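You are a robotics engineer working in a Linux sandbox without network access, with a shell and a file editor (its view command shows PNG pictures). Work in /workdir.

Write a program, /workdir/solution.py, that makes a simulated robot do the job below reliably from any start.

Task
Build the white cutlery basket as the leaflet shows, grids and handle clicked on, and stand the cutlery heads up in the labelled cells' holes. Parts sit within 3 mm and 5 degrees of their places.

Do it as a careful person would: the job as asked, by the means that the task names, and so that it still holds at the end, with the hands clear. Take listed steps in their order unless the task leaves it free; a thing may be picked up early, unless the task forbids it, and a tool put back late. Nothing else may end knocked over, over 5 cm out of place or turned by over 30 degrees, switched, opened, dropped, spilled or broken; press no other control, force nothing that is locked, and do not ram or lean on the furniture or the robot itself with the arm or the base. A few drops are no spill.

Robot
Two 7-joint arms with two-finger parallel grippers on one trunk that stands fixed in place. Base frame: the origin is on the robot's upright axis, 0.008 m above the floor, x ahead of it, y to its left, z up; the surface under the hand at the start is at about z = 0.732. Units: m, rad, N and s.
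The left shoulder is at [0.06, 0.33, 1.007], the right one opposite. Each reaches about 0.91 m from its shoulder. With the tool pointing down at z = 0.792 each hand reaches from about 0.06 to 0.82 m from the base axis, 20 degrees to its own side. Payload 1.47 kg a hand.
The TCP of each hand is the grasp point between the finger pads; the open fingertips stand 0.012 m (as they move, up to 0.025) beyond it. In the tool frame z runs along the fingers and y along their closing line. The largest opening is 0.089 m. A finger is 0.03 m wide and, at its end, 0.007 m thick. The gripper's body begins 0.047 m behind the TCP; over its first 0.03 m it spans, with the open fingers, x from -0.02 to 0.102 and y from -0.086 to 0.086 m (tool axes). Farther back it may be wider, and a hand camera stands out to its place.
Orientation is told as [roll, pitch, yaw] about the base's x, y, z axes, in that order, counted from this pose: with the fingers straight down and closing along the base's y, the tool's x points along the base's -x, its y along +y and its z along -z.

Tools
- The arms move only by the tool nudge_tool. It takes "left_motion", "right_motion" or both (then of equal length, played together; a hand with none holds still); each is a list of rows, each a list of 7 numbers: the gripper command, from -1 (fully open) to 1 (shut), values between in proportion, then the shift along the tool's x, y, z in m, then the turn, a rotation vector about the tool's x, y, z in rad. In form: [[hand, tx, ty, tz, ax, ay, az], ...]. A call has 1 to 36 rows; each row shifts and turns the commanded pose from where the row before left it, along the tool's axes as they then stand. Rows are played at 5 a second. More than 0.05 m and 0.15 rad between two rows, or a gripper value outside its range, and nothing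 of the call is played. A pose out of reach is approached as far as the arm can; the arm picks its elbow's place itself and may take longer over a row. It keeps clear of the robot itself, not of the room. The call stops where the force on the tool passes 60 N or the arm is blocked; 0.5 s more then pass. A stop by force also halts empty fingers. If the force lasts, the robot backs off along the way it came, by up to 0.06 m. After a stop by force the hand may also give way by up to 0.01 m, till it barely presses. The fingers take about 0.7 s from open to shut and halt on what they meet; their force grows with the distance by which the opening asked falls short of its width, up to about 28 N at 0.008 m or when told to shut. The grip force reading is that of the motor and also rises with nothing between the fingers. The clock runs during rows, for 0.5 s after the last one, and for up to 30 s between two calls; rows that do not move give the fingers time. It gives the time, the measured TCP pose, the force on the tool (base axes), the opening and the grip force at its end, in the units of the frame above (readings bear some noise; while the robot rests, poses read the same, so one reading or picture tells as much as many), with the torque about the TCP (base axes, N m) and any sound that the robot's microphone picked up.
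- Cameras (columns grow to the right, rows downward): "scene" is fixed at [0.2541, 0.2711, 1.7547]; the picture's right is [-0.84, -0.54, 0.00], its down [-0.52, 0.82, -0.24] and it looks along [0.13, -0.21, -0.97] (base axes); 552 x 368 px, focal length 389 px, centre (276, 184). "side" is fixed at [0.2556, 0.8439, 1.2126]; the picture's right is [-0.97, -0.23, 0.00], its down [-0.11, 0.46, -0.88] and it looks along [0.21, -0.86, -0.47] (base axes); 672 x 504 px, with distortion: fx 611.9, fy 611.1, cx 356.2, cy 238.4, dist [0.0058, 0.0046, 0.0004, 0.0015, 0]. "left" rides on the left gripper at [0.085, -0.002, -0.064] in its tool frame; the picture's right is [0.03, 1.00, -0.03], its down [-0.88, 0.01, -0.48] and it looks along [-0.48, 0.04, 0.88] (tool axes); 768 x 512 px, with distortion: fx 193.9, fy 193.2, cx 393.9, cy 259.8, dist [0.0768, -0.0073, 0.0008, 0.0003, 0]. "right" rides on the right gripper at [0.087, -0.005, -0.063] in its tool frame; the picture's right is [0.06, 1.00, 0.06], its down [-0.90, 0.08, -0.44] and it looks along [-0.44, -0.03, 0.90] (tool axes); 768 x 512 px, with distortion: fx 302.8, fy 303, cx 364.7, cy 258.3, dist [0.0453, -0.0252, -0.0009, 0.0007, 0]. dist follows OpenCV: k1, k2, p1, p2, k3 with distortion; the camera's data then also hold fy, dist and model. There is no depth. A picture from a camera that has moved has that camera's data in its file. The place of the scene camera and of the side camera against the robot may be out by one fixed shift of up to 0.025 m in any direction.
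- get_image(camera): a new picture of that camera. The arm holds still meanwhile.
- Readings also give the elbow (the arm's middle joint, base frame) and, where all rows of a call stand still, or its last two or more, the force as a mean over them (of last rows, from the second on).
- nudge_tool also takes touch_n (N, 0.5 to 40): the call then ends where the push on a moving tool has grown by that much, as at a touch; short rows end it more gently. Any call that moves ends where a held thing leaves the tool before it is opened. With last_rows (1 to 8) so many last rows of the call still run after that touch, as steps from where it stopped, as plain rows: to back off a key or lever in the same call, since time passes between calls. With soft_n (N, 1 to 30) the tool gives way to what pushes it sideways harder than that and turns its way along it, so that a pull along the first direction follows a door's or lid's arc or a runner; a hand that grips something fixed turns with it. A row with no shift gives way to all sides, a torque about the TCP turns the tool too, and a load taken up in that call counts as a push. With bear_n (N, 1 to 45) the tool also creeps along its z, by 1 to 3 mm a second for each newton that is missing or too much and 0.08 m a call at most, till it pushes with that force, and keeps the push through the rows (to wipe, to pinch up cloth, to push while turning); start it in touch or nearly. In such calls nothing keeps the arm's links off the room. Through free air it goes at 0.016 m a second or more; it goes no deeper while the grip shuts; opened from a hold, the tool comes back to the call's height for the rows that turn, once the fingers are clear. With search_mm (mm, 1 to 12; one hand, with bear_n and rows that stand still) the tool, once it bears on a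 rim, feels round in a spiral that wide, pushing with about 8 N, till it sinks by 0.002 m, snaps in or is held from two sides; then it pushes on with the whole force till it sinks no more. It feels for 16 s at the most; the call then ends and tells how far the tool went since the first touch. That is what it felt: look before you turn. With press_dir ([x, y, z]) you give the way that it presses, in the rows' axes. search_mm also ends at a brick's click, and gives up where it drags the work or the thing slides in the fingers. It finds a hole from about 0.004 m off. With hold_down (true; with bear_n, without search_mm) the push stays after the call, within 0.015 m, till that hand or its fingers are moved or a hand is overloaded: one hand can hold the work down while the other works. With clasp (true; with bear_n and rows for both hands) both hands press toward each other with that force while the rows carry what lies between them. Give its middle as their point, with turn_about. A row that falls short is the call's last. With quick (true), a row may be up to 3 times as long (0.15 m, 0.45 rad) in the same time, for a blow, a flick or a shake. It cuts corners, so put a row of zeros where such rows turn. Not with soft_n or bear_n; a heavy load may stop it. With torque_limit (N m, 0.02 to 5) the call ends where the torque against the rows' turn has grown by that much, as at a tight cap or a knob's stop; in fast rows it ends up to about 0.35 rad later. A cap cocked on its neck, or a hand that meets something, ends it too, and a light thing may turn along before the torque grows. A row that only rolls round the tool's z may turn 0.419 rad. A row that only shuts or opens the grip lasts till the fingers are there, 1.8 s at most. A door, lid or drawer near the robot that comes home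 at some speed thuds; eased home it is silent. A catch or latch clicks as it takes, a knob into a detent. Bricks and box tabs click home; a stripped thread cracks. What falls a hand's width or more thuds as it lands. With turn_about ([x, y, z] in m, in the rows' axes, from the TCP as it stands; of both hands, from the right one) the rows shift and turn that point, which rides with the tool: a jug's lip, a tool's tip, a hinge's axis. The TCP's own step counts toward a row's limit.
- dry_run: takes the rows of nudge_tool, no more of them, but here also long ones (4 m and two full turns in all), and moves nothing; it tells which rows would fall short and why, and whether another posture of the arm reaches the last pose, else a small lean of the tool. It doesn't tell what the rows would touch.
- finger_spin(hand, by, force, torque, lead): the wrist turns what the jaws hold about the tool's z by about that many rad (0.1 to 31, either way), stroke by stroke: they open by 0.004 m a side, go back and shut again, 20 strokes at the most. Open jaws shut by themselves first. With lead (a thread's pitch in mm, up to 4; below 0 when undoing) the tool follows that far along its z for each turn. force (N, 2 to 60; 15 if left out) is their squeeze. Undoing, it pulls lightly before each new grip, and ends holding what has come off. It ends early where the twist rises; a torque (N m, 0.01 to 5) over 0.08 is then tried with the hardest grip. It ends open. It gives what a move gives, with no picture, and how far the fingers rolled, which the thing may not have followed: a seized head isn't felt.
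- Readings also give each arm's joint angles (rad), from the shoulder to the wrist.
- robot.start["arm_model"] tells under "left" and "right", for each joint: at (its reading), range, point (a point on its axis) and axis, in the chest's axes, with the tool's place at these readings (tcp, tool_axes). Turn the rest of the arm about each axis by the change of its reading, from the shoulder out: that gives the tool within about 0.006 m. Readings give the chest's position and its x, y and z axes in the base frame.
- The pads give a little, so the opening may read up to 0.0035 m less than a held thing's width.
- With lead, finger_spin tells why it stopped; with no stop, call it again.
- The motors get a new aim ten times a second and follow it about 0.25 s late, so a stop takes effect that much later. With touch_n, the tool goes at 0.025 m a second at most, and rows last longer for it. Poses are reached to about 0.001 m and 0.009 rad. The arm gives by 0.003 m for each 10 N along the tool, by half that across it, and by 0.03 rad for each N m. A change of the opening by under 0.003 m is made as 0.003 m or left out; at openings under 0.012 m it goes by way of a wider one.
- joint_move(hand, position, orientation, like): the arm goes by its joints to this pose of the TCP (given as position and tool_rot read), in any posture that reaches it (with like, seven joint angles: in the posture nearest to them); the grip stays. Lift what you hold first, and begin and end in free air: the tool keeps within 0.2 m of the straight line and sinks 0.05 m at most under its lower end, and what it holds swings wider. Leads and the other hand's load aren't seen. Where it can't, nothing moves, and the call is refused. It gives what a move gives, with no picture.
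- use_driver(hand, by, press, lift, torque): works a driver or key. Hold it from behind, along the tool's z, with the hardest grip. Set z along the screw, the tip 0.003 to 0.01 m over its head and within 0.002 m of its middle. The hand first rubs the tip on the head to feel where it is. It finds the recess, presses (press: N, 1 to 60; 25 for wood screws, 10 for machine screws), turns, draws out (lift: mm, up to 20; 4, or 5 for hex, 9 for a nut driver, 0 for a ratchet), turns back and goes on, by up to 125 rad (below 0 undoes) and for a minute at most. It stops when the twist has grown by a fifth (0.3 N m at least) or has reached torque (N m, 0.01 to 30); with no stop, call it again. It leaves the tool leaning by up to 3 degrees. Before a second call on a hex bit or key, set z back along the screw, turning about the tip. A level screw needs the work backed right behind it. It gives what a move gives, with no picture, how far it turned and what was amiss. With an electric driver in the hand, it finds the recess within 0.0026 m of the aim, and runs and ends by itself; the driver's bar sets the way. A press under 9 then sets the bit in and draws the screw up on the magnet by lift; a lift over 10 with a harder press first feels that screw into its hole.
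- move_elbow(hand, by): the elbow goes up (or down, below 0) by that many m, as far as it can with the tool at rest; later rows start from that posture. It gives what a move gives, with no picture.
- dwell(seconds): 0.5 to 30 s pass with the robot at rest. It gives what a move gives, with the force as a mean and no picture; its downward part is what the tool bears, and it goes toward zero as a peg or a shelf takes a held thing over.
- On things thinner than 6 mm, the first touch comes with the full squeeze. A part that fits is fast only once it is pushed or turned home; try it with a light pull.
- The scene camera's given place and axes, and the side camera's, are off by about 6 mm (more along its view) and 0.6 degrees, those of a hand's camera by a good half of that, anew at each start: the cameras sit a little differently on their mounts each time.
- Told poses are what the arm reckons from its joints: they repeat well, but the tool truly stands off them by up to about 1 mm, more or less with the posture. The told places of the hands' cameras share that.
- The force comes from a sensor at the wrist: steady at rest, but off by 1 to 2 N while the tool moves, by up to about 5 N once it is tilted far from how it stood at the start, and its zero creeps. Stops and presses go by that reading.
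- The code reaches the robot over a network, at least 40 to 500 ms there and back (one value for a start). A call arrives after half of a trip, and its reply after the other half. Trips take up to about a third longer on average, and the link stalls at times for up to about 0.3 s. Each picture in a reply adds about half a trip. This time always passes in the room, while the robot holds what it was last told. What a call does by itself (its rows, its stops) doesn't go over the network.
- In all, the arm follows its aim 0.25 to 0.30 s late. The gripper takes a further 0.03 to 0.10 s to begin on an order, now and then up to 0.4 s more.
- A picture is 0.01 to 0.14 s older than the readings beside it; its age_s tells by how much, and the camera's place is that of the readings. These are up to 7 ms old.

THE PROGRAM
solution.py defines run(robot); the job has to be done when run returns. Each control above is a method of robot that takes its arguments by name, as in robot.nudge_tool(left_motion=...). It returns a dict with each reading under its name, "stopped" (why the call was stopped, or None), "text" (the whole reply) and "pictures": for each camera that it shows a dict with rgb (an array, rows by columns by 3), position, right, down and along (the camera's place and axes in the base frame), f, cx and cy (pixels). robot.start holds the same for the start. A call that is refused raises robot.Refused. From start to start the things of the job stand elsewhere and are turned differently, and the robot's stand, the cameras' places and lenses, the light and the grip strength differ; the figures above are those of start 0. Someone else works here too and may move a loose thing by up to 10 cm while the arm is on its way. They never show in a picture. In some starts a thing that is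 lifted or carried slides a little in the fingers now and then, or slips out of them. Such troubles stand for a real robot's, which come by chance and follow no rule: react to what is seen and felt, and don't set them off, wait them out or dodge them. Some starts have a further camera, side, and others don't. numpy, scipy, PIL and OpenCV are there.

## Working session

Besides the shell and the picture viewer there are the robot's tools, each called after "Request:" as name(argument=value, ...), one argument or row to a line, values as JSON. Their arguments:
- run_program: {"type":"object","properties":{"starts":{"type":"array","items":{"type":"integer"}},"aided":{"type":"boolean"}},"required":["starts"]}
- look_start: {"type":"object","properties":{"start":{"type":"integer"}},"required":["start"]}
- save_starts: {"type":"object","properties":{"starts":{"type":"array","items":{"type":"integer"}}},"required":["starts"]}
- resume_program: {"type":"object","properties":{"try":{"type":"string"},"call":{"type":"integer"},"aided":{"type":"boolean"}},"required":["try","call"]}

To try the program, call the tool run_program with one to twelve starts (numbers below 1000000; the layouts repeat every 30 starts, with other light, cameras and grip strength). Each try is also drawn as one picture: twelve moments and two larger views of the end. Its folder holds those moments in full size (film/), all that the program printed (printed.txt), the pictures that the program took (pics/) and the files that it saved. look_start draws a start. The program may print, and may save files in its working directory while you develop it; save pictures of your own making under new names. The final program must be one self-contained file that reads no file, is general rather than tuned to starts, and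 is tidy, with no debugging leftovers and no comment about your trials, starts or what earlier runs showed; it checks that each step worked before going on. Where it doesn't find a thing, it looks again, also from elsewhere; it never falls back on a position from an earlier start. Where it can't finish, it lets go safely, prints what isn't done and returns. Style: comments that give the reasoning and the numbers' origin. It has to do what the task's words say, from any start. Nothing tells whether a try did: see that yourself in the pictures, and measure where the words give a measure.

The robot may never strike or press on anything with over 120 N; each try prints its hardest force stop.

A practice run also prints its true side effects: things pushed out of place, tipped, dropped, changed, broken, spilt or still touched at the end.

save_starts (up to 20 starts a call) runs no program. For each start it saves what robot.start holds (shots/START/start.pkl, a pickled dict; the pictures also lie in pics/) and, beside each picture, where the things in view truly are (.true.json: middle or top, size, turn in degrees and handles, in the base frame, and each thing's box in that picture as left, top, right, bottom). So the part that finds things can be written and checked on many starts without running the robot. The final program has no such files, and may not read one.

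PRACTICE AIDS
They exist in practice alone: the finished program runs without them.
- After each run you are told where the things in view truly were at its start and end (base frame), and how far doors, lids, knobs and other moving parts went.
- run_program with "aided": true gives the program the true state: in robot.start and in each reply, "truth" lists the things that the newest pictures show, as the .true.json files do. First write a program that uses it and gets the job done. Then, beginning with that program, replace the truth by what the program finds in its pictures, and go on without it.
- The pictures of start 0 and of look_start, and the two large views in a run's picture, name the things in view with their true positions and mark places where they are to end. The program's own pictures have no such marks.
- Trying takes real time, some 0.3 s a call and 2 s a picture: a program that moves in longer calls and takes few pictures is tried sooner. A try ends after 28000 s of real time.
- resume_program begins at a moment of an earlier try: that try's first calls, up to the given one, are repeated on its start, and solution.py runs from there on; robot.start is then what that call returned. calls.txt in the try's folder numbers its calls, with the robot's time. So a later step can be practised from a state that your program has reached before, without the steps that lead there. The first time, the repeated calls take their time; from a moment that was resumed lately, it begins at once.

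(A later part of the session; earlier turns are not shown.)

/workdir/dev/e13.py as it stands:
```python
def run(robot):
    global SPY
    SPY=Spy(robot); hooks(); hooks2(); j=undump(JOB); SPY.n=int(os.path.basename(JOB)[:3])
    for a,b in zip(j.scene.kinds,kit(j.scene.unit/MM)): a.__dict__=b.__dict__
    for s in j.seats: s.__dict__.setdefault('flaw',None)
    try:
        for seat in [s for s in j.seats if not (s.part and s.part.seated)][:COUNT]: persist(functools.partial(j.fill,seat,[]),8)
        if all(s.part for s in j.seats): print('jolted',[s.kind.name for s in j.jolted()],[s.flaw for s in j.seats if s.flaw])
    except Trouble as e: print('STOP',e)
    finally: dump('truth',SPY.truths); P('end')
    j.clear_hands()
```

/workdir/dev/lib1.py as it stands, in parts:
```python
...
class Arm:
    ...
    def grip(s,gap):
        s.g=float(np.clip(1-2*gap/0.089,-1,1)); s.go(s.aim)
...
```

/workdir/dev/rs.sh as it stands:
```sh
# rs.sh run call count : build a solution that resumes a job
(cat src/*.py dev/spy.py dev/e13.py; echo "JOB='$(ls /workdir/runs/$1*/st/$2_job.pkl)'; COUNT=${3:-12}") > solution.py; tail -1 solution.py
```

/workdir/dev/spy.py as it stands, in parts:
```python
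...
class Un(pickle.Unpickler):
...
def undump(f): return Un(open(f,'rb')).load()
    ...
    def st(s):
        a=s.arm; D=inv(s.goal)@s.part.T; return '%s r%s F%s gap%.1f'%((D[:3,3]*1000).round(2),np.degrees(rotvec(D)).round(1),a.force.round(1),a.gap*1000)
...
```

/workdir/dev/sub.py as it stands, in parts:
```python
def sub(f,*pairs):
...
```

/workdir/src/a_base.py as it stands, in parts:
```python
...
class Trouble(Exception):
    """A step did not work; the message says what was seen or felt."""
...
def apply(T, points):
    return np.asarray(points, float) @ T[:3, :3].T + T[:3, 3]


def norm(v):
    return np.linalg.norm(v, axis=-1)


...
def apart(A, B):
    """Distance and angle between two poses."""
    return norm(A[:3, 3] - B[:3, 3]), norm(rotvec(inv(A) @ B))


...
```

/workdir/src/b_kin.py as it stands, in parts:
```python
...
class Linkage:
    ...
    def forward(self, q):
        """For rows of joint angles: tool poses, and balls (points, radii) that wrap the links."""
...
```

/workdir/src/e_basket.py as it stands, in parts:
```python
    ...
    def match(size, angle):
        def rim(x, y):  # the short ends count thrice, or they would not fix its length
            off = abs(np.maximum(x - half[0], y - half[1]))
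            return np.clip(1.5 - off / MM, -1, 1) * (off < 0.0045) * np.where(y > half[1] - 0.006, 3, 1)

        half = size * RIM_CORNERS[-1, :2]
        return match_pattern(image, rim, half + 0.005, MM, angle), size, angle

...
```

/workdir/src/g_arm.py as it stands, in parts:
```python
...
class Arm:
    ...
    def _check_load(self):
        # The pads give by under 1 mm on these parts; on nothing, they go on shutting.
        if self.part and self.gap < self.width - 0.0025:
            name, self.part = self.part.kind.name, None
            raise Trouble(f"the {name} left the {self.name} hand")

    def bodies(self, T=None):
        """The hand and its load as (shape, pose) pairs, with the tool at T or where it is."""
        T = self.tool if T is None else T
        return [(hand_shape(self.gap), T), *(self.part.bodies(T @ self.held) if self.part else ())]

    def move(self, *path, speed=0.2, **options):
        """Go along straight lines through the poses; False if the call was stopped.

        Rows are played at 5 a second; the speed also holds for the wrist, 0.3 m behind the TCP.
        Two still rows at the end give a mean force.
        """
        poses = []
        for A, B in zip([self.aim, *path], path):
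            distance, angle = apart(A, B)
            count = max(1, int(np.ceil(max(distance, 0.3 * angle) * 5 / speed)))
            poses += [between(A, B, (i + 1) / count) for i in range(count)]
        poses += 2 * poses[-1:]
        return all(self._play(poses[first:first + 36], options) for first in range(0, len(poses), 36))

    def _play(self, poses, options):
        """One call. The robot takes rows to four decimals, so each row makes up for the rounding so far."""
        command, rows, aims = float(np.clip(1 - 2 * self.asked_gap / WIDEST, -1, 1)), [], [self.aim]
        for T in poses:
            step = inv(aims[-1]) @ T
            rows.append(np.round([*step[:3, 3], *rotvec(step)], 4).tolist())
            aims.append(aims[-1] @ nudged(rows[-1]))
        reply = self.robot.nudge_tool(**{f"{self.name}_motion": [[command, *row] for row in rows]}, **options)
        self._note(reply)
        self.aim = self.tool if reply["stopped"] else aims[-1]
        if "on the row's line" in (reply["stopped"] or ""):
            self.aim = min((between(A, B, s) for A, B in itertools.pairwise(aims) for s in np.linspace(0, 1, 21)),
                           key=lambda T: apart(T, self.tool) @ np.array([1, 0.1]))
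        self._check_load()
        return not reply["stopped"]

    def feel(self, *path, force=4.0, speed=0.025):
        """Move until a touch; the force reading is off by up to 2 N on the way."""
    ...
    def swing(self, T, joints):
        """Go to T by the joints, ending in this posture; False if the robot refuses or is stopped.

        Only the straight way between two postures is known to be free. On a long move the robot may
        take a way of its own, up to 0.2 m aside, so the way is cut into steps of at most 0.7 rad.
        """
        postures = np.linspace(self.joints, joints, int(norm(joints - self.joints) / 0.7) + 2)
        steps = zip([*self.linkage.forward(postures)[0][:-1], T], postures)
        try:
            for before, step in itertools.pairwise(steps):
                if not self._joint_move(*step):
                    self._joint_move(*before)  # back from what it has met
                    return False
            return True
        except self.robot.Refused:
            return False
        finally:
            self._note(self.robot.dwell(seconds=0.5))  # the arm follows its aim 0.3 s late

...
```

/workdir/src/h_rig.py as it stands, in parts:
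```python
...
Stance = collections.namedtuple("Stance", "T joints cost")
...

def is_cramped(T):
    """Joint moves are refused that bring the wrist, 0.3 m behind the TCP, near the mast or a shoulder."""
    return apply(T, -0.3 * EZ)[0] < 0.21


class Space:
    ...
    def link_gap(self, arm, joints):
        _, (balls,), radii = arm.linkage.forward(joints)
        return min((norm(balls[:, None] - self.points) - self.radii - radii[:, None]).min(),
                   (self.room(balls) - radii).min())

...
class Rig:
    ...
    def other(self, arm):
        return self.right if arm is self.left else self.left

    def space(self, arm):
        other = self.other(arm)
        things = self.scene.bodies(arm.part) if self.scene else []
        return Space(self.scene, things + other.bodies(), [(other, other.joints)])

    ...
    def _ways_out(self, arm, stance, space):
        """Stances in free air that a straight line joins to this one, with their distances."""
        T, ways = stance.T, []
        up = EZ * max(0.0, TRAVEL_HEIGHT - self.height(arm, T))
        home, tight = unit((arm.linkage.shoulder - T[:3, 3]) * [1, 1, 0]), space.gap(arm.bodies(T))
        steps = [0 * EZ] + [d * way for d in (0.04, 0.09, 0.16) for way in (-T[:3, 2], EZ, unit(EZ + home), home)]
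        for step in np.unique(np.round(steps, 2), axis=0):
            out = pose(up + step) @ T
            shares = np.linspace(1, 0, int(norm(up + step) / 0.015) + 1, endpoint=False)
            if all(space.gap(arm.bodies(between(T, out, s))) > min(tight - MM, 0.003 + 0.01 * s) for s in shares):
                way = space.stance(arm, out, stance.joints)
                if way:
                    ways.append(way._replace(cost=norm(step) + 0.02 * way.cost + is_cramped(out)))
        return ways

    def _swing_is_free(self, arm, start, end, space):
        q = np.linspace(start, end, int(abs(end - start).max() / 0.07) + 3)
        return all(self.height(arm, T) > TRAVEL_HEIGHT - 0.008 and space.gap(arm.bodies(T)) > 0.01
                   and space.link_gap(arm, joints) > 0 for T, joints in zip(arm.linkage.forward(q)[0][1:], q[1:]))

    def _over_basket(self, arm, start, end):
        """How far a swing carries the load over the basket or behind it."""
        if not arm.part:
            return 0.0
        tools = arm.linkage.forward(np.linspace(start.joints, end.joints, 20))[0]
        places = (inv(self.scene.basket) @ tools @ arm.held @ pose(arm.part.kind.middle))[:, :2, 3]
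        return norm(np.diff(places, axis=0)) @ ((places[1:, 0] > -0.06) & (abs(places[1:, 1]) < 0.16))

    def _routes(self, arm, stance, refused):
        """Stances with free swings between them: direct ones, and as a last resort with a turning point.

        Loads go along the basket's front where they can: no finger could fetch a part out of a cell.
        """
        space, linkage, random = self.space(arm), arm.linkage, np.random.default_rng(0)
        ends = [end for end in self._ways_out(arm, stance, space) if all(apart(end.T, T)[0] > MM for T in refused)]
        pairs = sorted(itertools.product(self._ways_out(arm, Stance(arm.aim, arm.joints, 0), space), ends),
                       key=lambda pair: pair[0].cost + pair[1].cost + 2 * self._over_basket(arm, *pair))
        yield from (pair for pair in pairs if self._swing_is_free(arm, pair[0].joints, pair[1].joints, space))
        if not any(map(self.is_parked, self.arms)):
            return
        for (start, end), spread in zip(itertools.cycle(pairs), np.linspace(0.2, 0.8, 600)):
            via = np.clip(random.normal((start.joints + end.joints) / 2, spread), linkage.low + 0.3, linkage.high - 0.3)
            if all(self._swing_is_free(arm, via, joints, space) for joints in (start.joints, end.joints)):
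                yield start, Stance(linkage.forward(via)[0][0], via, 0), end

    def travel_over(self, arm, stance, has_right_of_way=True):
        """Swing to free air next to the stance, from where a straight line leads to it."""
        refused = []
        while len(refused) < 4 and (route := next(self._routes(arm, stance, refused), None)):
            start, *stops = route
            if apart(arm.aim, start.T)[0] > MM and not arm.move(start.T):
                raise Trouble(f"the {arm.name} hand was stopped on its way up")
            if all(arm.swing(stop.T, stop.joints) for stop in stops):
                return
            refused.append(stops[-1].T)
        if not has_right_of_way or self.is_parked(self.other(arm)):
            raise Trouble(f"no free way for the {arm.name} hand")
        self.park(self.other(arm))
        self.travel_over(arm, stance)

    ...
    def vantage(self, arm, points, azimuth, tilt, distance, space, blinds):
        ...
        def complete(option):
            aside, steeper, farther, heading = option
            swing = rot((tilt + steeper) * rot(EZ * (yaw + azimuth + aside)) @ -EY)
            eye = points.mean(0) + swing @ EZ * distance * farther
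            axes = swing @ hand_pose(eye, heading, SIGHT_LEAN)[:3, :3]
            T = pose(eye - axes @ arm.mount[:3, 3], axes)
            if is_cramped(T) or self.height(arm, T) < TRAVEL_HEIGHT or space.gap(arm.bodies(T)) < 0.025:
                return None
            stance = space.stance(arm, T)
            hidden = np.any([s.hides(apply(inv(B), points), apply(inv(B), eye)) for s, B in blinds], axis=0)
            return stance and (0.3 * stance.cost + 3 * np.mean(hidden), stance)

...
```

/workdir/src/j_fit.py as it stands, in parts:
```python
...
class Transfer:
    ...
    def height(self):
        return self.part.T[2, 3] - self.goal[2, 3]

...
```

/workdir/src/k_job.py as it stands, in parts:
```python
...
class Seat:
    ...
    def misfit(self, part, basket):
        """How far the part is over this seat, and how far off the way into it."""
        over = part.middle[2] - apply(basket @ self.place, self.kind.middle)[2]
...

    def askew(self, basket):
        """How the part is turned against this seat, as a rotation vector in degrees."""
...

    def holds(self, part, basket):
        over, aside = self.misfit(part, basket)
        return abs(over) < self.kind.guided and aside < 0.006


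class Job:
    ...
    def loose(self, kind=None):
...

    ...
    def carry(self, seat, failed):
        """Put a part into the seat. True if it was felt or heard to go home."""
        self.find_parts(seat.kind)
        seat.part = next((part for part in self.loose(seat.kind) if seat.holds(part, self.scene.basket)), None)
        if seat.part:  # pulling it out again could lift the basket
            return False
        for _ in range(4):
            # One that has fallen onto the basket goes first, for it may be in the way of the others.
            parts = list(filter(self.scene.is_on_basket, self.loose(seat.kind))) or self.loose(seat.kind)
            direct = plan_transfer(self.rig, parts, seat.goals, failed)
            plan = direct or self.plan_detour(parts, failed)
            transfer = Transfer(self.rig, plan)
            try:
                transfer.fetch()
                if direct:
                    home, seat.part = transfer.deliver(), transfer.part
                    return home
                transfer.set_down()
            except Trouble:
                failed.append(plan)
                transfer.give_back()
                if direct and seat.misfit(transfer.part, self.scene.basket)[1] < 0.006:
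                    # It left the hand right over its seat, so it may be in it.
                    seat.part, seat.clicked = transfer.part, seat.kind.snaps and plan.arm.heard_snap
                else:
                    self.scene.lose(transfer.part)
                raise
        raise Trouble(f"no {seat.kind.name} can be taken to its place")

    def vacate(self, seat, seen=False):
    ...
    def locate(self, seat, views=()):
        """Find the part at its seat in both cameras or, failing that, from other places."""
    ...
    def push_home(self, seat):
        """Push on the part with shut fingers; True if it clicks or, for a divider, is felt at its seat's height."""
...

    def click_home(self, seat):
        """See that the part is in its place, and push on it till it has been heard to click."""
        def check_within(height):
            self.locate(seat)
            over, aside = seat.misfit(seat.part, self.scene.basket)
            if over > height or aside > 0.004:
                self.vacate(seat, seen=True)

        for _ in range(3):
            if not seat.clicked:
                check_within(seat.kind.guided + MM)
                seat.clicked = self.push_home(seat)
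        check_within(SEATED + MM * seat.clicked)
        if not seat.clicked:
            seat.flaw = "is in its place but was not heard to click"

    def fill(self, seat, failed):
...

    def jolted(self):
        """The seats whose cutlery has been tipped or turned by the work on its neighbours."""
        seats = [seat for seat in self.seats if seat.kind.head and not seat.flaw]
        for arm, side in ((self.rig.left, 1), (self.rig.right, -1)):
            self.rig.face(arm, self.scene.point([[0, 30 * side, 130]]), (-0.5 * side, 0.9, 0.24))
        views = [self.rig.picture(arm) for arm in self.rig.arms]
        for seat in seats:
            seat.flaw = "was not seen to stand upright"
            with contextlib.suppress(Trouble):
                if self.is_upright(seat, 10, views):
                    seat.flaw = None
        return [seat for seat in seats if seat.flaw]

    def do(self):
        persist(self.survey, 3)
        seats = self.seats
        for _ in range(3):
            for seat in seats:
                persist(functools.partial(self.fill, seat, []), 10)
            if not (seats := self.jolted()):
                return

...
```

```bash
cd /workdir && cat > dev/t70.py <<'E'
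exec(open('dev/c2.py').read())
import glob
d='runs/052_start341'
S,V,TR=undump(d+'/st/438_reg.pkl'); qs=undump(glob.glob(d+'/st/*_qs.pkl')[0]); rig=TR.rig; arm=TR.arm
x=[x for x in qs if x[0]==429][0]; arm.joints=np.array(x[4]); arm.tool=arm.aim=arm.linkage.forward(arm.joints)[0][0]; arm.held=inv(TR.grip.T)
sp=rig.space(arm); st=TR.put.stance; print(st.T[:3,3],st.T[:3,2],st.joints,apply(st.T,-0.3*EZ),st.cost)
ends=rig._ways_out(arm,st,sp); starts=rig._ways_out(arm,Stance(arm.aim,arm.joints,0),sp)
for e in ends: print((e.T-st.T)[:3,3],round(e.cost,2),apply(e.T,-0.3*EZ)[0].round(2),min(2*rig._over_basket(arm,s,e) for s in starts).round(2),sum(rig._swing_is_free(arm,s.joints,e.joints,sp) for s in starts),len(starts))
e=min(ends,key=lambda e:e.cost)
for s in starts[:]:
    q=np.linspace(s.joints,e.joints,30); Ts=arm.linkage.forward(q)[0]
    print((s.T-arm.aim)[:3,3],'h %.3f gap %.3f link %.3f'%(min(rig.height(arm,T) for T in Ts),min(sp.gap(arm.bodies(T)) for T in Ts),min(sp.link_gap(arm,j) for j in q)))
E
python3 dev/t70.py
```

```text
[0.48 0.21 0.94] [ 0.92 -0.3  -0.24] [ 1.28  0.84 -0.05  1.32 -1.34  1.42  2.14] [0.2  0.3  1.01] 0.022612489344955067
[-0.15  0.05  0.04] 1.16 0.05 0.0 12 13
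[-0.1  -0.13  0.  ] 1.17 0.1 0.0 4 13
[-0.08  0.03  0.02] 1.09 0.12 0.4 11 13
[-0.07 -0.09  0.11] 1.16 0.13 0.0 13 13
[-0.06 -0.07  0.  ] 1.09 0.14 0.2 5 13
[-0.04 -0.05  0.06] 1.09 0.16 0.37 12 13
[-0.04  0.01  0.01] 1.04 0.16 0.5 10 13
[-0.02 -0.03  0.  ] 1.04 0.18 0.41 6 13
[-0.02 -0.02  0.03] 1.04 0.18 0.43 11 13
[0. 0. 0.] 1.0 0.2 0.47 0 13
[0.   0.   0.04] 1.04 0.2 0.47 11 13
[0.   0.   0.09] 1.09 0.2 0.46 13 13
[-0.14 -0.07  0.08] h 0.110 gap 0.004 link 0.047
[-0.1  -0.05  0.19] h 0.115 gap 0.004 link 0.051
[-0.08 -0.04  0.08] h 0.100 gap -0.000 link 0.053
[-0.06 -0.03  0.14] h 0.114 gap 0.000 link 0.056
[-0.04 -0.02  0.08] h 0.090 gap -0.003 link 0.069
[-0.03 -0.01  0.11] h 0.113 gap 0.001 link 0.068
[0.   0.   0.08] h 0.085 gap -0.004 link 0.076
[0.   0.   0.12] h 0.106 gap -0.003 link 0.077
[0.   0.   0.17] h 0.111 gap -0.002 link 0.072
[0.   0.   0.24] h 0.115 gap -0.002 link 0.073
[0.01 0.   0.12] h 0.101 gap -0.003 link 0.077
[0.02 0.01 0.17] h 0.113 gap -0.003 link 0.077
[0.04 0.01 0.24] h 0.115 gap -0.004 link 0.077
```

```bash
cd /workdir && python3 - <<'E'
import glob,re,numpy as np
np.set_printoptions(suppress=True,precision=2,linewidth=200)
for kind in ('grid','handle'):
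    R=[]
    for f in sorted(glob.glob('runs/0[45]*/trace.txt')):
        if '052_start345' in f: continue
        for l in open(f):
            m=re.match(r"(\d+) \S+ locate %s \[(.*?)\] \[(.*?)\]"%kind,l)
            if m:
                p=np.array(m[2].split(),float); r=np.array(m[3].split(),float); R.append((np.hypot(*p[:2]),p[2],np.linalg.norm(r)))
                if R[-1][0]>1.6 or abs(p[2])>1.8 or R[-1][2]>1.9: print(f[5:-10],l.strip()[:130])
    print(kind,len(R)); print(np.percentile(R,[0,50,90,99,100],axis=0).T)
E
```

```text
052_start341 304 598s locate grid [-0.2 -1.8  0.1] [-0.5  0.2  0.1] 95:171/81:105 ('true', 0, 0) cpu 0.27
grid 151
[[ 0.    0.3   0.72  1.51  1.81]
 [-1.3  -0.1   0.6   1.55  1.7 ]
 [ 0.1   0.41  0.86  1.32  1.45]]
042_start305 376 710s locate handle [-0.1 -1.3 11.2] [ 0.4 -0.7  0.6] 46:72/72:129 ('true', 3, 1) cpu 1.26
042_start305 378 710s locate handle [ 0.9 -1.8  3. ] [-1.6  3.8 -1.1] 87:125 ('true', 3, 1) cpu 0.48
042_start305 380 710s locate handle [ 0.8 -1.9  2.4] [-1.6  4.3 -1.2] 88:125 ('true', 3, 1) cpu 0.45
handle 51
[[ 0.    0.22  0.64  2.04  2.06]
 [-0.9   0.    1.4   7.1  11.2 ]
 [ 0.1   0.37  0.67  4.5   4.74]]
```

```bash
cd /workdir && sed -n 1,312p src/f_scene.py
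```

```text
# ----------------------------------------------------------------------------------------------
# The scene: where the basket and the parts are
# ----------------------------------------------------------------------------------------------

# The right pose of a part puts 0.7 or more of its edge points on edges, a wrong one under 0.5.
FOUND = 0.6
WIDE_SEARCH = (20, 10, 5, 2.5, 1.5), 0.02  # reaches and expected slide for a basket that has been moved


class Part:
    def __init__(self, kind, T):
        self.kind, self.T, self.seated = kind, T, False

    @property
    def middle(self):
        return apply(self.T, self.kind.middle)

    def bodies(self, T=None):
        return [(shape, self.T if T is None else T) for shape in (self.kind.shape, self.kind.head) if shape]


@functools.cache
def probes(shape):
    """Points inside a shape, points about 8 mm outside it, and its corners."""
    random, boxes = np.random.default_rng(0), shape.boxes
    inside = np.vstack([c + (h + 0.4 * r - MM) * random.uniform(-1, 1, (60 // len(boxes), 3)) for c, h, r in boxes])
    outside = random.choice(shape.skin, 4000) + random.normal(0, 0.008, (4000, 3))
    return (inside, outside[abs(shape.distance(outside) - 0.008) < 0.002][:80],
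            np.vstack([c + (h + r) * lattice(*[(-1, 1)] * 3) for c, h, r in boxes]))


class Hull:
    """Cells of space, each with the share of the pictures that show a given colour there."""

    CELL = 0.003

    def __init__(self, scene, views, colours):
        self.scene, self.views, self.filled = scene, views, None
        self.frame, self.cells = scene.basket @ shift(-0.26, -0.55, -0.014), (142, 376, 50)
        self.points = in_batches(lambda index: apply(self.frame, index * self.CELL).astype(np.float32),
                                 lattice(*(np.arange(count, dtype=np.int16) for count in self.cells)))
        x, y, z = (apply(inv(scene.basket), self.points) / scene.unit).T
        self.over_rim = (abs(x) < RIM[0] / 2 + 50) & (abs(y) < RIM[1] / 2 + 20) & (z > RIM[2] - 20 * (abs(x) < 20))
        tallies = {colour: np.zeros((2, len(self.points)), np.float16) for colour in colours}
        for view in views:
            self._vote(view, tallies)
        self.shares = {colour: (votes / np.maximum(voters, 2.5)) ** 2 for colour, (votes, voters) in tallies.items()}

    def _vote(self, view, tallies):
        def pixel_numbers(points):
            seen = apply(inv(view.T), points).astype(np.float32)
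            uv = view.pixels(seen).round().astype(np.int32)
            numbers = np.where(view.holds(uv), uv[:, 1] * view.rgb.shape[1] + uv[:, 0], -1)
            return np.where(seen[:, 2] < deepest.flat[numbers], numbers, -1)

        depths, table = view.depths(self.scene.bodies()), Shape().box((-30, 0, -12), (390, 1150, 1))
        deepest = np.minimum(depths, 0.75 * self.CELL * view.focal[0])  # or its pixels are too coarse
        bare = (cv2.erode(depths, np.ones((5, 5))) == 1) & (view.depths([(table, self.scene.basket)]) < 1)
        pixels = in_batches(pixel_numbers, self.points)
        cells, pixels = np.flatnonzero(pixels >= 0), pixels[pixels >= 0]
        # Grey is like shaded white and yellow like wood, so they count against a bare top or over the rim
        # only. There, grey counts in full where it is darker than the basket.
        set_off = bare.ravel()[pixels] | self.over_rim[cells]
        rgb = cv2.GaussianBlur(view.rgb, (0, 0), 0.7) * view.camera.gain
        for colour, (votes, voters) in tallies.items():
            like = likeness(rgb, colour, view.camera)
            if colour == "grey":
                like *= np.maximum(bare, ramp(brightness(rgb) / view.camera.white, 1.0, 0.7).clip(0.4))
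            like = cv2.morphologyEx(like, cv2.MORPH_CLOSE, np.ones((5, 5)))  # over slits and meshes
            alike = [body for body in self.scene.bodies() if body[0].colour == colour]
            like[view.depths(alike) < 1] *= 0.6  # a known part of this colour would look the same
            counts = set_off if colour in ("grey", "yellow") else True
            votes[cells] += like.ravel()[pixels] * counts
            voters[cells] += counts

    def fill(self, colour):
        """Take in a colour, except in and next to the things that are known already."""
        self.filled = self.shares[colour].astype(np.float32)
        layers = self.filled.reshape(self.cells)
        layers[-1] = layers[..., -1] = 0  # the last layers stand for all that is beyond them
        cells = np.flatnonzero(self.filled > 0.2)
        for shape, T in self.scene.bodies():
            self.filled[cells[shape.distance(apply(inv(T), self.points[cells])) < self.CELL]] = 0.2

    def at(self, points):
        index = np.moveaxis(apply(inv(self.frame), points) / self.CELL + 0.5, -1, 0).astype(int)
        return self.filled[np.ravel_multi_index(index, self.cells, mode="clip")]

    def score(self, kind, places, axes, laid=0.1):
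        """How well the part, with its middle in these places, lies within the colour while its surroundings don't.

        Resting on the top counts too, and so does standing there as it was laid out.
        """
        core, halo, corners = (places[:, None] + (points - kind.middle) @ axes.transpose(0, 2, 1)
                               for points in probes(kind.shape))
        gap = abs(self.scene.over_top(corners).min(1))
        return (self.at(core).mean(1) - 0.9 * self.at(halo).mean(1) + 0.2 * ramp(gap, 0.015, 0)
                + laid * ramp(axes[:, 2] @ kind.laid[2], 0.95, 1) * (gap < 0.025))

    def guesses(self, kind):
        """Poses in which the part scores well, best first.

        Most trials stand as the part was laid out; the others lie on another face or are tilted
        anyhow, as a part that fell may be.
        """
        score = functools.partial(self.score, kind)
        random, seeds = np.random.default_rng(0), self.points[self.filled > 0.35].astype(float)
        if len(seeds) < 20:
            return []
        axes = np.concatenate([np.tile(kind.laid, (20000, 1, 1)),
                               Rotation.from_quat(random.normal(size=(8000, 4))).as_matrix(),
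                               np.tile(Rotation.create_group("O").as_matrix(), (500, 1, 1))])
        places, axes = random.choice(seeds, len(axes)), rot(random.uniform(0, 2 * np.pi, (len(axes), 1)) * EZ) @ axes
        # Only the best trial in each 15 mm square goes on, so that no single part crowds out the rest.
        scores = in_batches(score, places, axes)
        order = np.argsort(-scores)
        best = order[np.sort(np.unique(places[order, :2] // 0.015, axis=0, return_index=True)[1])[:120]]
        places, axes, scores = places[best], axes[best], scores[best]
        for step, size in enumerate(np.geomspace(1, 0.15, 600)):
            # Every other step tries any turn about one of the part's own axes.
            turned = (axes @ rot(random.uniform(-np.pi, np.pi, (len(axes), 1)) * np.eye(3)[step % 3]) if step % 2
                      else rot(random.normal(0, size * np.array([0.06, 0.06, 0.15]), places.shape)) @ axes)
            tried = (places + random.normal(0, 0.004 * size, places.shape), turned)
            tried += (score(*tried),)
            better = tried[2] > scores
            places[better], axes[better], scores[better] = (values[better] for values in tried)
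        return [pose(places[i], axes[i]) @ pose(-kind.middle) for i in np.argsort(-scores) if scores[i] > 0.25]


class Scene:
    def __init__(self, basket, scale):
        self.basket, self.unit = basket, scale * MM
        self.shape, self.holders, self.kinds = basket_shape(scale), board_shape(scale), kit(scale)
        self.parts, self.lost, self.doubted, self.sure = [], [], [], True

    def lose(self, part):
        """Forget where a part is, but for a place to start looking."""
        if part in self.parts:
            self.parts.remove(part)
            self.lost.append(part.middle * [1, 1, 0] + EZ * self.basket[2, 3])
            self.doubted.append(part.middle)

    def point(self, points):
        """Points given in drawing mm and the basket's axes."""
        return apply(self.basket, np.array(points) * self.unit)

    def bodies(self, *without):
        return [(self.shape, self.basket), (self.holders, self.basket),
                *(body for part in self.parts if part not in without for body in part.bodies())]

    def over_top(self, points, border=0.002):
        """Heights over the board (taken wider by the border) or, beside it, over the table."""
        x, y, z = np.moveaxis(apply(inv(self.basket), points), -1, 0)
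        depth, length, height = BOARD * self.unit
        return z + height * ((abs(x - BOARD_X * self.unit) > depth / 2 + border) | (abs(y) > length / 2 + border))

    def is_on_basket(self, part):
        x, y, z = apply(inv(self.basket), part.middle) / self.unit
        return abs(x) < RIM[0] and abs(y) < RIM[1] / 2 and z > 0.8 * RIM[2]

    def free_depth(self):
        """The leaflet leans back from 0.16 m or more behind the basket, and from behind any part that lies there."""
        return max([0.14] + [apply(inv(self.basket) @ part.T, part.kind.shape.skin)[:, 0].max()
                             for part in self.parts if self.over_top(part.middle) < 0.03]) + 0.02

    def settled(self, kind, T):
        """Heights are what the cameras tell worst, and nothing lies deeper than the top."""
        return raised(T, max(0, -self.over_top(apply(T, kind.shape.skin), border=-0.005).min()))

    def move_basket(self, T):
        for part in self.parts:
            if part.seated:
                part.T = T @ inv(self.basket) @ part.T
        self.basket = T

    def register(self, views, reaches=(4, 2, 1.2), slide=0.002):
        """Find the basket anew, for the board slides easily, and make the pictures agree on it.

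        Returns the counts of fitting and of showing edge points. Clicked-on parts count as basket.
        """
        def moves(x):
            slid = self.basket @ pose(x[:3], rot(EZ * x[3])) @ inv(self.basket)
            return slid, [view.tool @ nudged(off) @ inv(view.tool) for view, off in zip(views, x[4:].reshape(-1, 6))]

        def placing(x):
            slid, offs = moves(x)
            return [inv(off @ view.T) @ slid @ T for view, off in zip(views, offs) for _, T, _ in anchors]

        fast = [part for part in self.parts if part.seated and part.kind.snaps]
        covers = [body for part in self.parts for body in part.bodies()]
        # A grid is flush with the rim, so it is taken a little larger to be sure that it covers it.
        covers += [(part.kind.shape, part.T @ shift(d, d, -MM)) for part in fast for d in (-MM, MM)]
        anchors = [(self.shape, self.basket, covers)] + [(part.kind.shape, part.T, self.bodies(part)) for part in fast]
        x, counts = fit_edges([(view, shape, others) for view in views for shape, _, others in anchors],
                              placing, [slide, slide, 0.0003, 3 * slide] + len(views) * TOOL_ERROR, reaches)
        if share(counts) > FOUND:
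            slid, offs = moves(x)
            self.move_basket(slid @ self.basket)
            for view, off in zip(views, offs):
                view.told = off @ view.told
        return counts

    def follow(self, views):
        """Register the pictures, searching wider if the basket isn't where it was.

        A short stretch of rim proves nothing, as half of its edges may be lost in the hand's shadow.
        """
        counts = self.register(views)
        if counts[:, 1].sum() > 200 and share(counts) < FOUND and share(self.register(views, *WIDE_SEARCH)) < 0.45:
            self.sure = False
            raise Trouble("the basket is no longer where it was")

    def learn_colours(self, views):
        """White is taken from the shaded inside of the basket's top band, which never glares."""
        band = self.point(lattice((-22.5, 22.5), range(-115, 116, 5), (74, 77)))
        board = self.point(lattice(range(-180, 100, 14), range(-360, 361, 14), [0]))
        table = self.point(lattice(range(-180, 100, 14), (-440, -410, 410, 440), [-BOARD[2]]))
        for camera in {view.camera for view in views}:
            own = [view for view in views if view.camera is camera]
            white = np.median(sample(own, band, self.bodies()), axis=0)
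            camera.white = white.mean()
            camera.gain *= camera.white / white
            camera.wood, camera.table = (np.median(sample(own, p, self.bodies()), axis=0) for p in (board, table))

    def read_labels(self, views):
        """Each kind of cutlery's cell (y in drawing mm): its label has the colour of its handle."""
        def shown(kind, y):
            label = self.point(lattice([-RIM[0] / 2], np.arange(y - 25, y + 25), range(69, 78, 2)))
            return sum(likeness(view.colours(view.project(label)[None]), kind.shape.colour, view.camera)[0]
                       @ view.shows(label, self.bodies()) for view in views)

        cutlery = [kind for kind in self.kinds if kind.head]
        scores = {(kind, y): shown(kind, y) for kind in cutlery for y in (CELL_Y, 0, -CELL_Y)}
        return max((list(zip(cutlery, cells)) for cells in itertools.permutations((CELL_Y, 0, -CELL_Y))),
                   key=lambda pairs: sum(scores[pair] for pair in pairs))

    def fit_head(self, kind, T, views, others, rolls):
        """Roll a piece of cutlery about its round handle till its head's outline fits."""
        fits = [fit_pose(kind.head, T @ turn(EZ, roll), views, others, (3, 1.5, 1),
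                         (0.002, 0.0005, 0.001, 0.002, 0.002, 0.3), shift(z=ROD * self.unit)) for roll in rolls]
        head, counts = max(fits, key=lambda fit: fit[1][:, 0].sum() * share(fit[1]))
        across = T[:3, :3].T @ head[:3, 0]
        return T @ turn(EZ, np.arctan2(across[1], across[0])), share(counts)

    def fit_part(self, kind, T, views, reaches, others):
        T, counts = fit_pose(kind.shape, T, views, others, reaches, [0.005] * 3 + [0.1] * 3, pose(kind.middle))
        return T, share(counts)

    def sharpen(self, kind, T, views, others):
        """From a rough pose to an exact one and its share of fitting edges, by the six best pictures."""
        seen = [view.shows(apply(T, kind.shape.skin[::5]), others).mean() * view.focal[0]
                / norm(view.T[:3, 3] - apply(T, kind.middle)) for view in views]
        views = [views[i] for i in np.argsort(seen)[-6:]]
        T, quality = self.fit_part(kind, T, views, (8, 4, 2), others)
        if quality < 0.6 * FOUND:
            return T, quality
        # End over end, a grid or a round handle has almost the same outline, and edges a few mm
        # apart are easily taken for each other: so start afresh from there while that fits better.
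        flip = about(kind.middle, turn(EY, np.pi))
        if kind.head:
            ways = [way @ turn(EZ, np.arctan2(way[2, 1], way[2, 0])) for way in (T, T @ flip)]
            return max((self.fit_head(kind, way, views, others, (0, 0.6, -0.6)) for way in ways),
                       key=lambda fit: fit[1])[0], quality
        for _ in range(3):
            up = np.round(T[2, :3])
            heights = kind.shape.skin @ up
            level = T @ about(kind.shape.skin[heights > heights.max() - MM].mean(0), turn(np.cross(up, T[2, :3]), 1))
            ways = [T, T @ flip, level] + [level @ pose(0.0035 * way) for way in (EY, -EY, EZ, -EZ)]
            ways += [T @ pose(0.009 * way) for way in (EX, -EX, EZ, -EZ) if quality < 0.8]
            before = quality
            T, quality = max((self.fit_part(kind, way, views, (4, 2, 1.5), others) for way in ways),
                             key=lambda fit: fit[1] + 0.02 * fit[0][2, 2])
            if quality < before + 0.03:
                break
        return T, quality

    def is_taken(self, kind, T):
        """Whether a part in this pose would share its room with a thing already known, or with the top."""
        core = apply(T, 0.8 * kind.shape.skin + 0.2 * kind.middle)
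        inside = [shape.distance(apply(inv(place), core)) < (2 * MM if shape.colour else 0)
                  for shape, place in self.bodies()]
        return np.any([*inside, self.over_top(core) < -5 * MM], axis=0).mean() > 0.2

    def search(self, views, wanted):
        """Look for the wanted numbers of parts ({kind: count}) on and around the board."""
        hull = Hull(self, views, {kind.shape.colour for kind in wanted})
        for kind, count in wanted.items():
            while count and (found := self._search_kind(hull, kind, count)):
                count -= found  # one part may have hidden its neighbour, so look again without it

    def _search_kind(self, hull, kind, count):
        hull.fill(kind.shape.colour)
        found, missed = 0, []
        for guess in hull.guesses(kind):
            if found == count or len(missed) > 25:
                break
            if self.is_taken(kind, guess) or any(kind.offset(guess, T) < 0.008 for T in missed):
                continue
            T, quality = self.sharpen(kind, guess, hull.views, self.bodies())
            # The edges of the rim or the leaflet may make up an outline, so the colour has to agree,
            # all the more where a part has been sought in vain before.
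            middle = apply(T, kind.middle)
            needed = 1.05 if any(norm(middle - place) < 0.03 for place in self.doubted) else 0.9
            score = hull.score(kind, middle[None], T[None, :3, :3], laid=0.5)[0]
            if quality > max(FOUND, needed - score / 2) and not self.is_taken(kind, T):
                self.parts.append(Part(kind, self.settled(kind, T)))
                found += 1
            else:
                missed.append(guess)
        return found
```

```bash
cd /workdir && PYTHONPATH=dev python3 - <<'E'
from sub import sub
sub('src/k_job.py',
('    def holds(self, part, basket):','        return abs(over) < self.kind.guided and aside < 0.006\n'),
'''    def holds(self, part, basket, within):
        return max(np.abs(self.misfit(part, basket))) < within
''',
('        seat.part = next((part for part in self.loose(seat.kind) if seat.holds','            return False\n'),
'''        for part in self.loose(seat.kind):
            if not seat.kind.snaps and seat.holds(part, self.scene.basket, 0.008):  # it was only lost from sight
                seat.part = part
                return False
''',
('    def click_home(self, seat):','            seat.flaw = "is in its place but was not heard to click"\n'),
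'''    def click_home(self, seat):
        """Push on the part till it has been heard to click; failing that, it has to be put in anew.

        A grid with an edge caught on a divider leans by 3 degrees; the cameras tell that to 1.5 degrees.
        """
        self.locate(seat)
        for _ in range(2):
            if not seat.clicked and norm(seat.askew(self.scene.basket)) < 2.2:
                seat.clicked = self.push_home(seat)
                self.locate(seat)
        if not (seat.clicked and seat.holds(seat.part, self.scene.basket, 0.003)):
            self.vacate(seat, seen=True)
''',
('    def jolted(self):','if seat.kind.head and not seat.flaw]\n'),
'''    def jolted(self, worked):
        """The seats whose cutlery has been tipped or turned by the work on these others, up to two holes away."""
        seats = [seat for seat in self.seats if seat.kind.head and not seat.flaw
                 and any(0 < apart(seat.place, other.place)[0] < 0.1 for other in worked)]
''',
'(seats := self.jolted())','(seats := self.jolted(seats))')
sub('src/h_rig.py',
('def is_cramped(T):','[0] < 0.21\n'),
'''def cramp(T):
    """How far the wrist, 0.3 m behind the TCP, comes into the room of the mast and the other upper arm."""
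    return max(0.0, 0.21 - apply(T, -0.3 * EZ)[0])
''','+ is_cramped(out)','+ 30 * cramp(out)','if is_cramped(T) or','if cramp(T) or',
('        space, linkage, random = self.space(arm)','key=lambda pair: pair[0].cost'),
'''        def ways_out(stance):
            return [way for way in self._ways_out(arm, stance, space) if all(apart(way.T, T)[0] > MM for T in refused)]

        space, linkage, random = self.space(arm), arm.linkage, np.random.default_rng(0)
        pairs = sorted(itertools.product(ways_out(Stance(arm.aim, arm.joints, 0)), ways_out(stance)),
                       key=lambda pair: pair[0].cost''',
('                raise Trouble(f"the {arm.name} hand was stopped on its way up")','            refused.append(stops[-1].T)\n'),
'''                refused.append(start.T)
            elif all(arm.swing(stop.T, stop.joints) for stop in stops):
                return
            else:
                refused.append(stops[-1].T)
''')
sub('src/g_arm.py',
'False if the call was stopped.','False if the arm was stopped or fell short.',
('        self.aim = self.tool if reply["stopped"] else aims[-1]\n','        self.aim = self.tool if reply["stopped"] else aims[-1]\n'),'XX') if False else None
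s=open('src/g_arm.py').read()
s=s.replace('False if the call was stopped.','False if the arm was stopped or fell short.')
s=s.replace('''        self.aim = self.tool if reply["stopped"] else aims[-1]
''','''        # The arm gives by up to 1 mm a newton. Farther off, it has halted at its reach or near the robot itself.
        arrived = not reply["stopped"] and apart(aims[-1], self.tool)[0] < 0.01 + 2 * MM * norm(self.force)
        self.aim = aims[-1] if arrived else self.tool
''').replace('''        self._check_load()
        return not reply["stopped"]

    def feel''','''        self._check_load()
        return arrived

    def feel''')
open('src/g_arm.py','w').write(s)
E
cat dev/sub.py; diff -r old/src10 src | head -150; sed -i 's/j.jolted()/j.jolted(j.seats)/' dev/e13.py; grep -n "is_cramped\|jolted" dev/*.py | head
```

```text
def sub(f,*pairs):
    f='/workdir/'+f; s=open(f).read()
    for a,b in zip(pairs[::2],pairs[1::2]):
        if isinstance(a,tuple):
            assert s.count(a[0])==1,(f,s.count(a[0]),a[0]); i=s.index(a[0]); j=s.index(a[1],i+1) if a[1] else len(s); s=s[:i]+b+s[j:]
        else:
            assert s.count(a)==1,(f,s.count(a),a); s=s.replace(a,b)
    open(f,'w').write(s)
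diff -r old/src10/c_shapes.py src/c_shapes.py
218c218
<     its seat, that it passes on the way in.
---
>     its seat, that it passes on the way in, and a push of `touch` N at the mouth means that it has missed.
221,222c221,222
<     def __init__(self, name, shape, middle, mouth, guided, play, snaps=False, head=None):
<         self.name, self.shape, self.snaps, self.head = name, shape, snaps, head
---
>     def __init__(self, name, shape, middle, mouth, guided, play, snaps=False, head=None, touch=3):
>         self.name, self.shape, self.snaps, self.head, self.touch = name, shape, snaps, head, touch
310c310,311
<     kind = Kind("handle", shape, 89.4, RIM[2] - PLUG + GRID_TOP - HANDLE_SEAT, 20, 1.8, snaps=True)
---
>     # The legs fit closely: the sockets' chamfers need a push of 3 N and more to centre both at once.
>     kind = Kind("handle", shape, 89.4, RIM[2] - PLUG + GRID_TOP - HANDLE_SEAT, 20, 1.8, snaps=True, touch=9)
diff -r old/src10/g_arm.py src/g_arm.py
49c49
<         """Go along straight lines through the poses; False if the call was stopped.
---
>         """Go along straight lines through the poses; False if the arm was stopped or fell short.
71c71,73
<         self.aim = self.tool if reply["stopped"] else aims[-1]
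---
>         # The arm gives by up to 1 mm a newton. Farther off, it has halted at its reach or near the robot itself.
>         arrived = not reply["stopped"] and apart(aims[-1], self.tool)[0] < 0.01 + 2 * MM * norm(self.force)
>         self.aim = aims[-1] if arrived else self.tool
76c78
<         return not reply["stopped"]
---
>         return arrived
110,111c112,113
<     def swing(self, T, joints, splits=3):
<         """Go to T by the joints, ending in this posture; False if the robot finds no way.
---
>     def swing(self, T, joints):
>         """Go to T by the joints, ending in this posture; False if the robot refuses or is stopped.
113,114c115,116
<         The robot leaves a way that bows out by 0.2 m or sags by 0.05 m for one of its own, and with
<         a load it refuses long ones. Such ways are taken in halves.
---
>         Only the straight way between two postures is known to be free. On a long move the robot may
>         take a way of its own, up to 0.2 m aside, so the way is cut into steps of at most 0.7 rad.
116,122c118,129
<         halfway = (self.joints + joints) / 2
<         middle = self.linkage.forward(halfway)[0][0]
<         bow, sag = apart(middle, between(self.tool, T, 0.5))[0], min(self.tool[2, 3], T[2, 3]) - middle[2, 3]
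<         if not splits or bow < 0.13 and sag < 0.03:
<             with contextlib.suppress(self.robot.Refused):
<                 return self._joint_move(T, joints)
<         return splits > 0 and self.swing(middle, halfway, splits - 1) and self.swing(T, joints, splits - 1)
---
>         postures = np.linspace(self.joints, joints, int(norm(joints - self.joints) / 0.7) + 2)
>         steps = zip([*self.linkage.forward(postures)[0][:-1], T], postures)
>         try:
>             for before, step in itertools.pairwise(steps):
>                 if not self._joint_move(*step):
>                     self._joint_move(*before)  # back from what it has met
>                     return False
>             return True
>         except self.robot.Refused:
>             return False
>         finally:
>             self._note(self.robot.dwell(seconds=0.5))  # the arm follows its aim 0.3 s late
129c136
<         self._note(self.robot.dwell(seconds=0.5))
---
>         self._note(reply)
diff -r old/src10/h_rig.py src/h_rig.py
25,27c25,28
< def is_cramped(T):
<     """Joint moves are refused that bring the wrist, 0.3 m behind the TCP, near the mast or a shoulder."""
<     return apply(T, -0.3 * EZ)[0] < 0.21
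---
> def cramp(T):
>     """How far the wrist, 0.3 m behind the TCP, comes into the room of the mast and the other upper arm."""
>     return max(0.0, 0.21 - apply(T, -0.3 * EZ)[0])
> [0] < 0.21
123c124
<                     ways.append(way._replace(cost=norm(step) + 0.02 * way.cost + is_cramped(out)))
---
>                     ways.append(way._replace(cost=norm(step) + 0.02 * way.cost + 30 * cramp(out)))
143a145,147
>         def ways_out(stance):
>             return [way for way in self._ways_out(arm, stance, space) if all(apart(way.T, T)[0] > MM for T in refused)]
> 
145,147c149,150
<         ends = [end for end in self._ways_out(arm, stance, space) if all(apart(end.T, T)[0] > MM for T in refused)]
<         pairs = sorted(itertools.product(self._ways_out(arm, Stance(arm.aim, arm.joints, 0), space), ends),
<                        key=lambda pair: pair[0].cost + pair[1].cost + 2 * self._over_basket(arm, *pair))
---
>         pairs = sorted(itertools.product(ways_out(Stance(arm.aim, arm.joints, 0)), ways_out(stance)),
>                        key=lambda pair: pair[0].costkey=lambda pair: pair[0].cost + pair[1].cost + 2 * self._over_basket(arm, *pair))
162,163c165,166
<                 raise Trouble(f"the {arm.name} hand was stopped on its way up")
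<             if all(arm.swing(stop.T, stop.joints) for stop in stops):
---
>                 refused.append(start.T)
>             elif all(arm.swing(stop.T, stop.joints) for stop in stops):
164a168,169
>             else:
>                 refused.append(stops[-1].T)
215c220
<             if is_cramped(T) or self.height(arm, T) < TRAVEL_HEIGHT or space.gap(arm.bodies(T)) < 0.025:
---
>             if cramp(T) or self.height(arm, T) < TRAVEL_HEIGHT or space.gap(arm.bodies(T)) < 0.025:
diff -r old/src10/j_fit.py src/j_fit.py
164c164
<             self.lower(max(goal.fall - 0.004, self.put.height), 3, 0.012)
---
>             self.lower(max(goal.fall - 0.004, self.put.height), self.kind.touch, 0.012)
diff -r old/src10/k_job.py src/k_job.py
27,28c27,28
<     def holds(self, part, basket):
<         over, aside = self.misfit(part, basket)
---
>     def holds(self, part, basket, within):
>         return max(np.abs(self.misfit(part, basket))) < within
149,150c149,152
<         seat.part = next((part for part in self.loose(seat.kind) if seat.holds(part, self.scene.basket)), None)
<         if seat.part:  # pulling it out again could lift the basket
---
>         for part in self.loose(seat.kind):
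>             if not seat.kind.snaps and seat.holds(part, self.scene.basket, 0.008):  # it was only lost from sight
>                 seat.part = part
>                 return False
277,282c279
<         """See that the part is in its place, and push on it till it has been heard to click."""
<         def check_within(height):
<             self.locate(seat)
<             over, aside = seat.misfit(seat.part, self.scene.basket)
<             if over > height or aside > 0.004:
<                 self.vacate(seat, seen=True)
---
>         """Push on the part till it has been heard to click; failing that, it has to be put in anew.
284,286c281,285
<         for _ in range(3):
<             if not seat.clicked:
<                 check_within(seat.kind.guided + MM)
---
>         A grid with an edge caught on a divider leans by 3 degrees; the cameras tell that to 1.5 degrees.
>         """
>         self.locate(seat)
>         for _ in range(2):
>             if not seat.clicked and norm(seat.askew(self.scene.basket)) < 2.2:
288,289c287,289
<         check_within(SEATED + MM * seat.clicked)
<         if not seat.clicked:
---
>                 self.locate(seat)
dev/e13.py:8:        if all(s.part for s in j.seats): print('jolted',[s.kind.name for s in j.jolted(j.seats)],[s.flaw for s in j.seats if s.flaw])
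```

```bash
cd /workdir && PYTHONPATH=dev python3 - <<'E'
from sub import sub
sub('src/h_rig.py',')[0])\n[0] < 0.21\n',')[0])\n','key=lambda pair: pair[0].costkey=','key=')
sub('src/k_job.py','        return abs(over) < self.kind.guided and aside < 0.006\n','',
'                return False\n            return False\n','                return False\n',
'            seat.flaw = "is in its place but was not heard to click"\n','',
'for other in worked)]\nif seat.kind.head and not seat.flaw]\n','for other in worked)]\n',
'''            if not seat.clicked and norm(seat.askew(self.scene.basket)) < 2.2:
''','''            is_in = seat.holds(seat.part, self.scene.basket, seat.kind.guided + MM)
            if not seat.clicked and is_in and norm(seat.askew(self.scene.basket)) < 2.2:
''')
sub('src/h_rig.py','                refused.append(stops[-1].T)\n            refused.append(stops[-1].T)\n','                refused.append(stops[-1].T)\n')
E
sed -n 8,32p src/k_job.py; sed -n 143,156p src/k_job.py; sed -n 272,330p src/k_job.py; sed -n 138,176p src/h_rig.py; awk 'length>120' src/*.py; bash dev/rs.sh 052_start345 269 2; ls runs/052_start345/st | grep job | head
```

```text
NUMBERS = {"grid": 3, "handle": 1, "fork": 2, "spoon": 2, "teaspoon": 2, "divider": 2}


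class Seat:
    def __init__(self, kind, place):
        self.kind, self.place = kind, pose(np.array(place) * kind.shape.unit)
        self.part, self.clicked, self.flaw, self.finishes_tried = None, False, None, []
        self.goals = [Goal(self.place @ twin, [self.place @ step @ twin for step in kind.entry],
                           kind.mouth, kind.guided - MM) for twin in kind.twins[:2]]

    def misfit(self, part, basket):
        """How far the part is over this seat, and how far off the way into it."""
        over = part.middle[2] - apply(basket @ self.place, self.kind.middle)[2]
        return over, norm((part.middle - apply(basket @ self.place, self.kind.middle))[:2])

    def askew(self, basket):
        """How the part is turned against this seat, as a rotation vector in degrees."""
        return np.degrees(rotvec(inv(basket @ self.place) @ self.part.T))

    def holds(self, part, basket, within):
        return max(np.abs(self.misfit(part, basket))) < within


class Job:
    def __init__(self, robot):
        arm.move(raised(arm.aim, 0.03), speed=0.05)

    def carry(self, seat, failed):
        """Put a part into the seat. True if it was felt or heard to go home."""
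        self.find_parts(seat.kind)
        for part in self.loose(seat.kind):
            if not seat.kind.snaps and seat.holds(part, self.scene.basket, 0.008):  # it was only lost from sight
                seat.part = part
                return False
        for _ in range(4):
            # One that has fallen onto the basket goes first, for it may be in the way of the others.
            parts = list(filter(self.scene.is_on_basket, self.loose(seat.kind))) or self.loose(seat.kind)
            direct = plan_transfer(self.rig, parts, seat.goals, failed)
            plan = direct or self.plan_detour(parts, failed)
            if self.is_upright(seat, 20 if flat else 3):
                return
        seat.flaw = "stands askew in its hole"

    def click_home(self, seat):
        """Push on the part till it has been heard to click; failing that, it has to be put in anew.

        A grid with an edge caught on a divider leans by 3 degrees; the cameras tell that to 1.5 degrees.
        """
        self.locate(seat)
        for _ in range(2):
            is_in = seat.holds(seat.part, self.scene.basket, seat.kind.guided + MM)
            if not seat.clicked and is_in and norm(seat.askew(self.scene.basket)) < 2.2:
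                seat.clicked = self.push_home(seat)
                self.locate(seat)
        if not (seat.clicked and seat.holds(seat.part, self.scene.basket, 0.003)):
            self.vacate(seat, seen=True)

    def fill(self, seat, failed):
        seat.flaw = None
        if not self.scene.sure:
            self.find_basket()
        home = not seat.part and self.carry(seat, failed)
        if seat.kind.head:
            self.stand_upright(seat)
        elif seat.kind.snaps:
            seat.clicked |= home
            self.click_home(seat)
        elif not home and not self.push_home(seat):  # a divider is hidden in its slot, so only touch tells
            self.vacate(seat)
        seat.part.T, seat.part.seated = self.scene.basket @ seat.place, True

    def jolted(self, worked):
        """The seats whose cutlery has been tipped or turned by the work on these others, up to two holes away."""
        seats = [seat for seat in self.seats if seat.kind.head and not seat.flaw
                 and any(0 < apart(seat.place, other.place)[0] < 0.1 for other in worked)]
        for arm, side in ((self.rig.left, 1), (self.rig.right, -1)):
            self.rig.face(arm, self.scene.point([[0, 30 * side, 130]]), (-0.5 * side, 0.9, 0.24))
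        views = [self.rig.picture(arm) for arm in self.rig.arms]
        for seat in seats:
            seat.flaw = "was not seen to stand upright"
            with contextlib.suppress(Trouble):
                if self.is_upright(seat, 10, views):
                    seat.flaw = None
        return [seat for seat in seats if seat.flaw]

    def do(self):
        persist(self.survey, 3)
        seats = self.seats
        for _ in range(3):
            for seat in seats:
                persist(functools.partial(self.fill, seat, []), 10)
            if not (seats := self.jolted(seats)):
                return

    def clear_hands(self):
        for arm in sorted(self.rig.arms, key=lambda arm: -arm.tool[2, 3]):
            with contextlib.suppress(Trouble):
                self.rig.park(arm)

    def _routes(self, arm, stance, refused):
        """Stances with free swings between them: direct ones, and as a last resort with a turning point.

        Loads go along the basket's front where they can: no finger could fetch a part out of a cell.
        """
        def ways_out(stance):
            return [way for way in self._ways_out(arm, stance, space) if all(apart(way.T, T)[0] > MM for T in refused)]

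        space, linkage, random = self.space(arm), arm.linkage, np.random.default_rng(0)
        pairs = sorted(itertools.product(ways_out(Stance(arm.aim, arm.joints, 0)), ways_out(stance)),
                       key=lambda pair: pair[0].cost + pair[1].cost + 2 * self._over_basket(arm, *pair))
        yield from (pair for pair in pairs if self._swing_is_free(arm, pair[0].joints, pair[1].joints, space))
        if not any(map(self.is_parked, self.arms)):
            return
        for (start, end), spread in zip(itertools.cycle(pairs), np.linspace(0.2, 0.8, 600)):
            via = np.clip(random.normal((start.joints + end.joints) / 2, spread), linkage.low + 0.3, linkage.high - 0.3)
            if all(self._swing_is_free(arm, via, joints, space) for joints in (start.joints, end.joints)):
                yield start, Stance(linkage.forward(via)[0][0], via, 0), end

    def travel_over(self, arm, stance, has_right_of_way=True):
        """Swing to free air next to the stance, from where a straight line leads to it."""
        refused = []
        while len(refused) < 4 and (route := next(self._routes(arm, stance, refused), None)):
            start, *stops = route
            if apart(arm.aim, start.T)[0] > MM and not arm.move(start.T):
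                refused.append(start.T)
            elif all(arm.swing(stop.T, stop.joints) for stop in stops):
                return
            else:
                refused.append(stops[-1].T)
        if not has_right_of_way or self.is_parked(self.other(arm)):
            raise Trouble(f"no free way for the {arm.name} hand")
        self.park(self.other(arm))
        self.travel_over(arm, stance)

    def make_room(self, arm, stance, T, gap):
        """Park the other arm if it is near this hand's way from the stance to T."""
        other = self.other(arm)
JOB='/workdir/runs/052_start345/st/269_job.pkl'; COUNT=2
1040_job.pkl
104_job.pkl
1115_job.pkl
1185_job.pkl
1257_job.pkl
141_job.pkl
176_job.pkl
241_job.pkl
269_job.pkl
333_job.pkl
```

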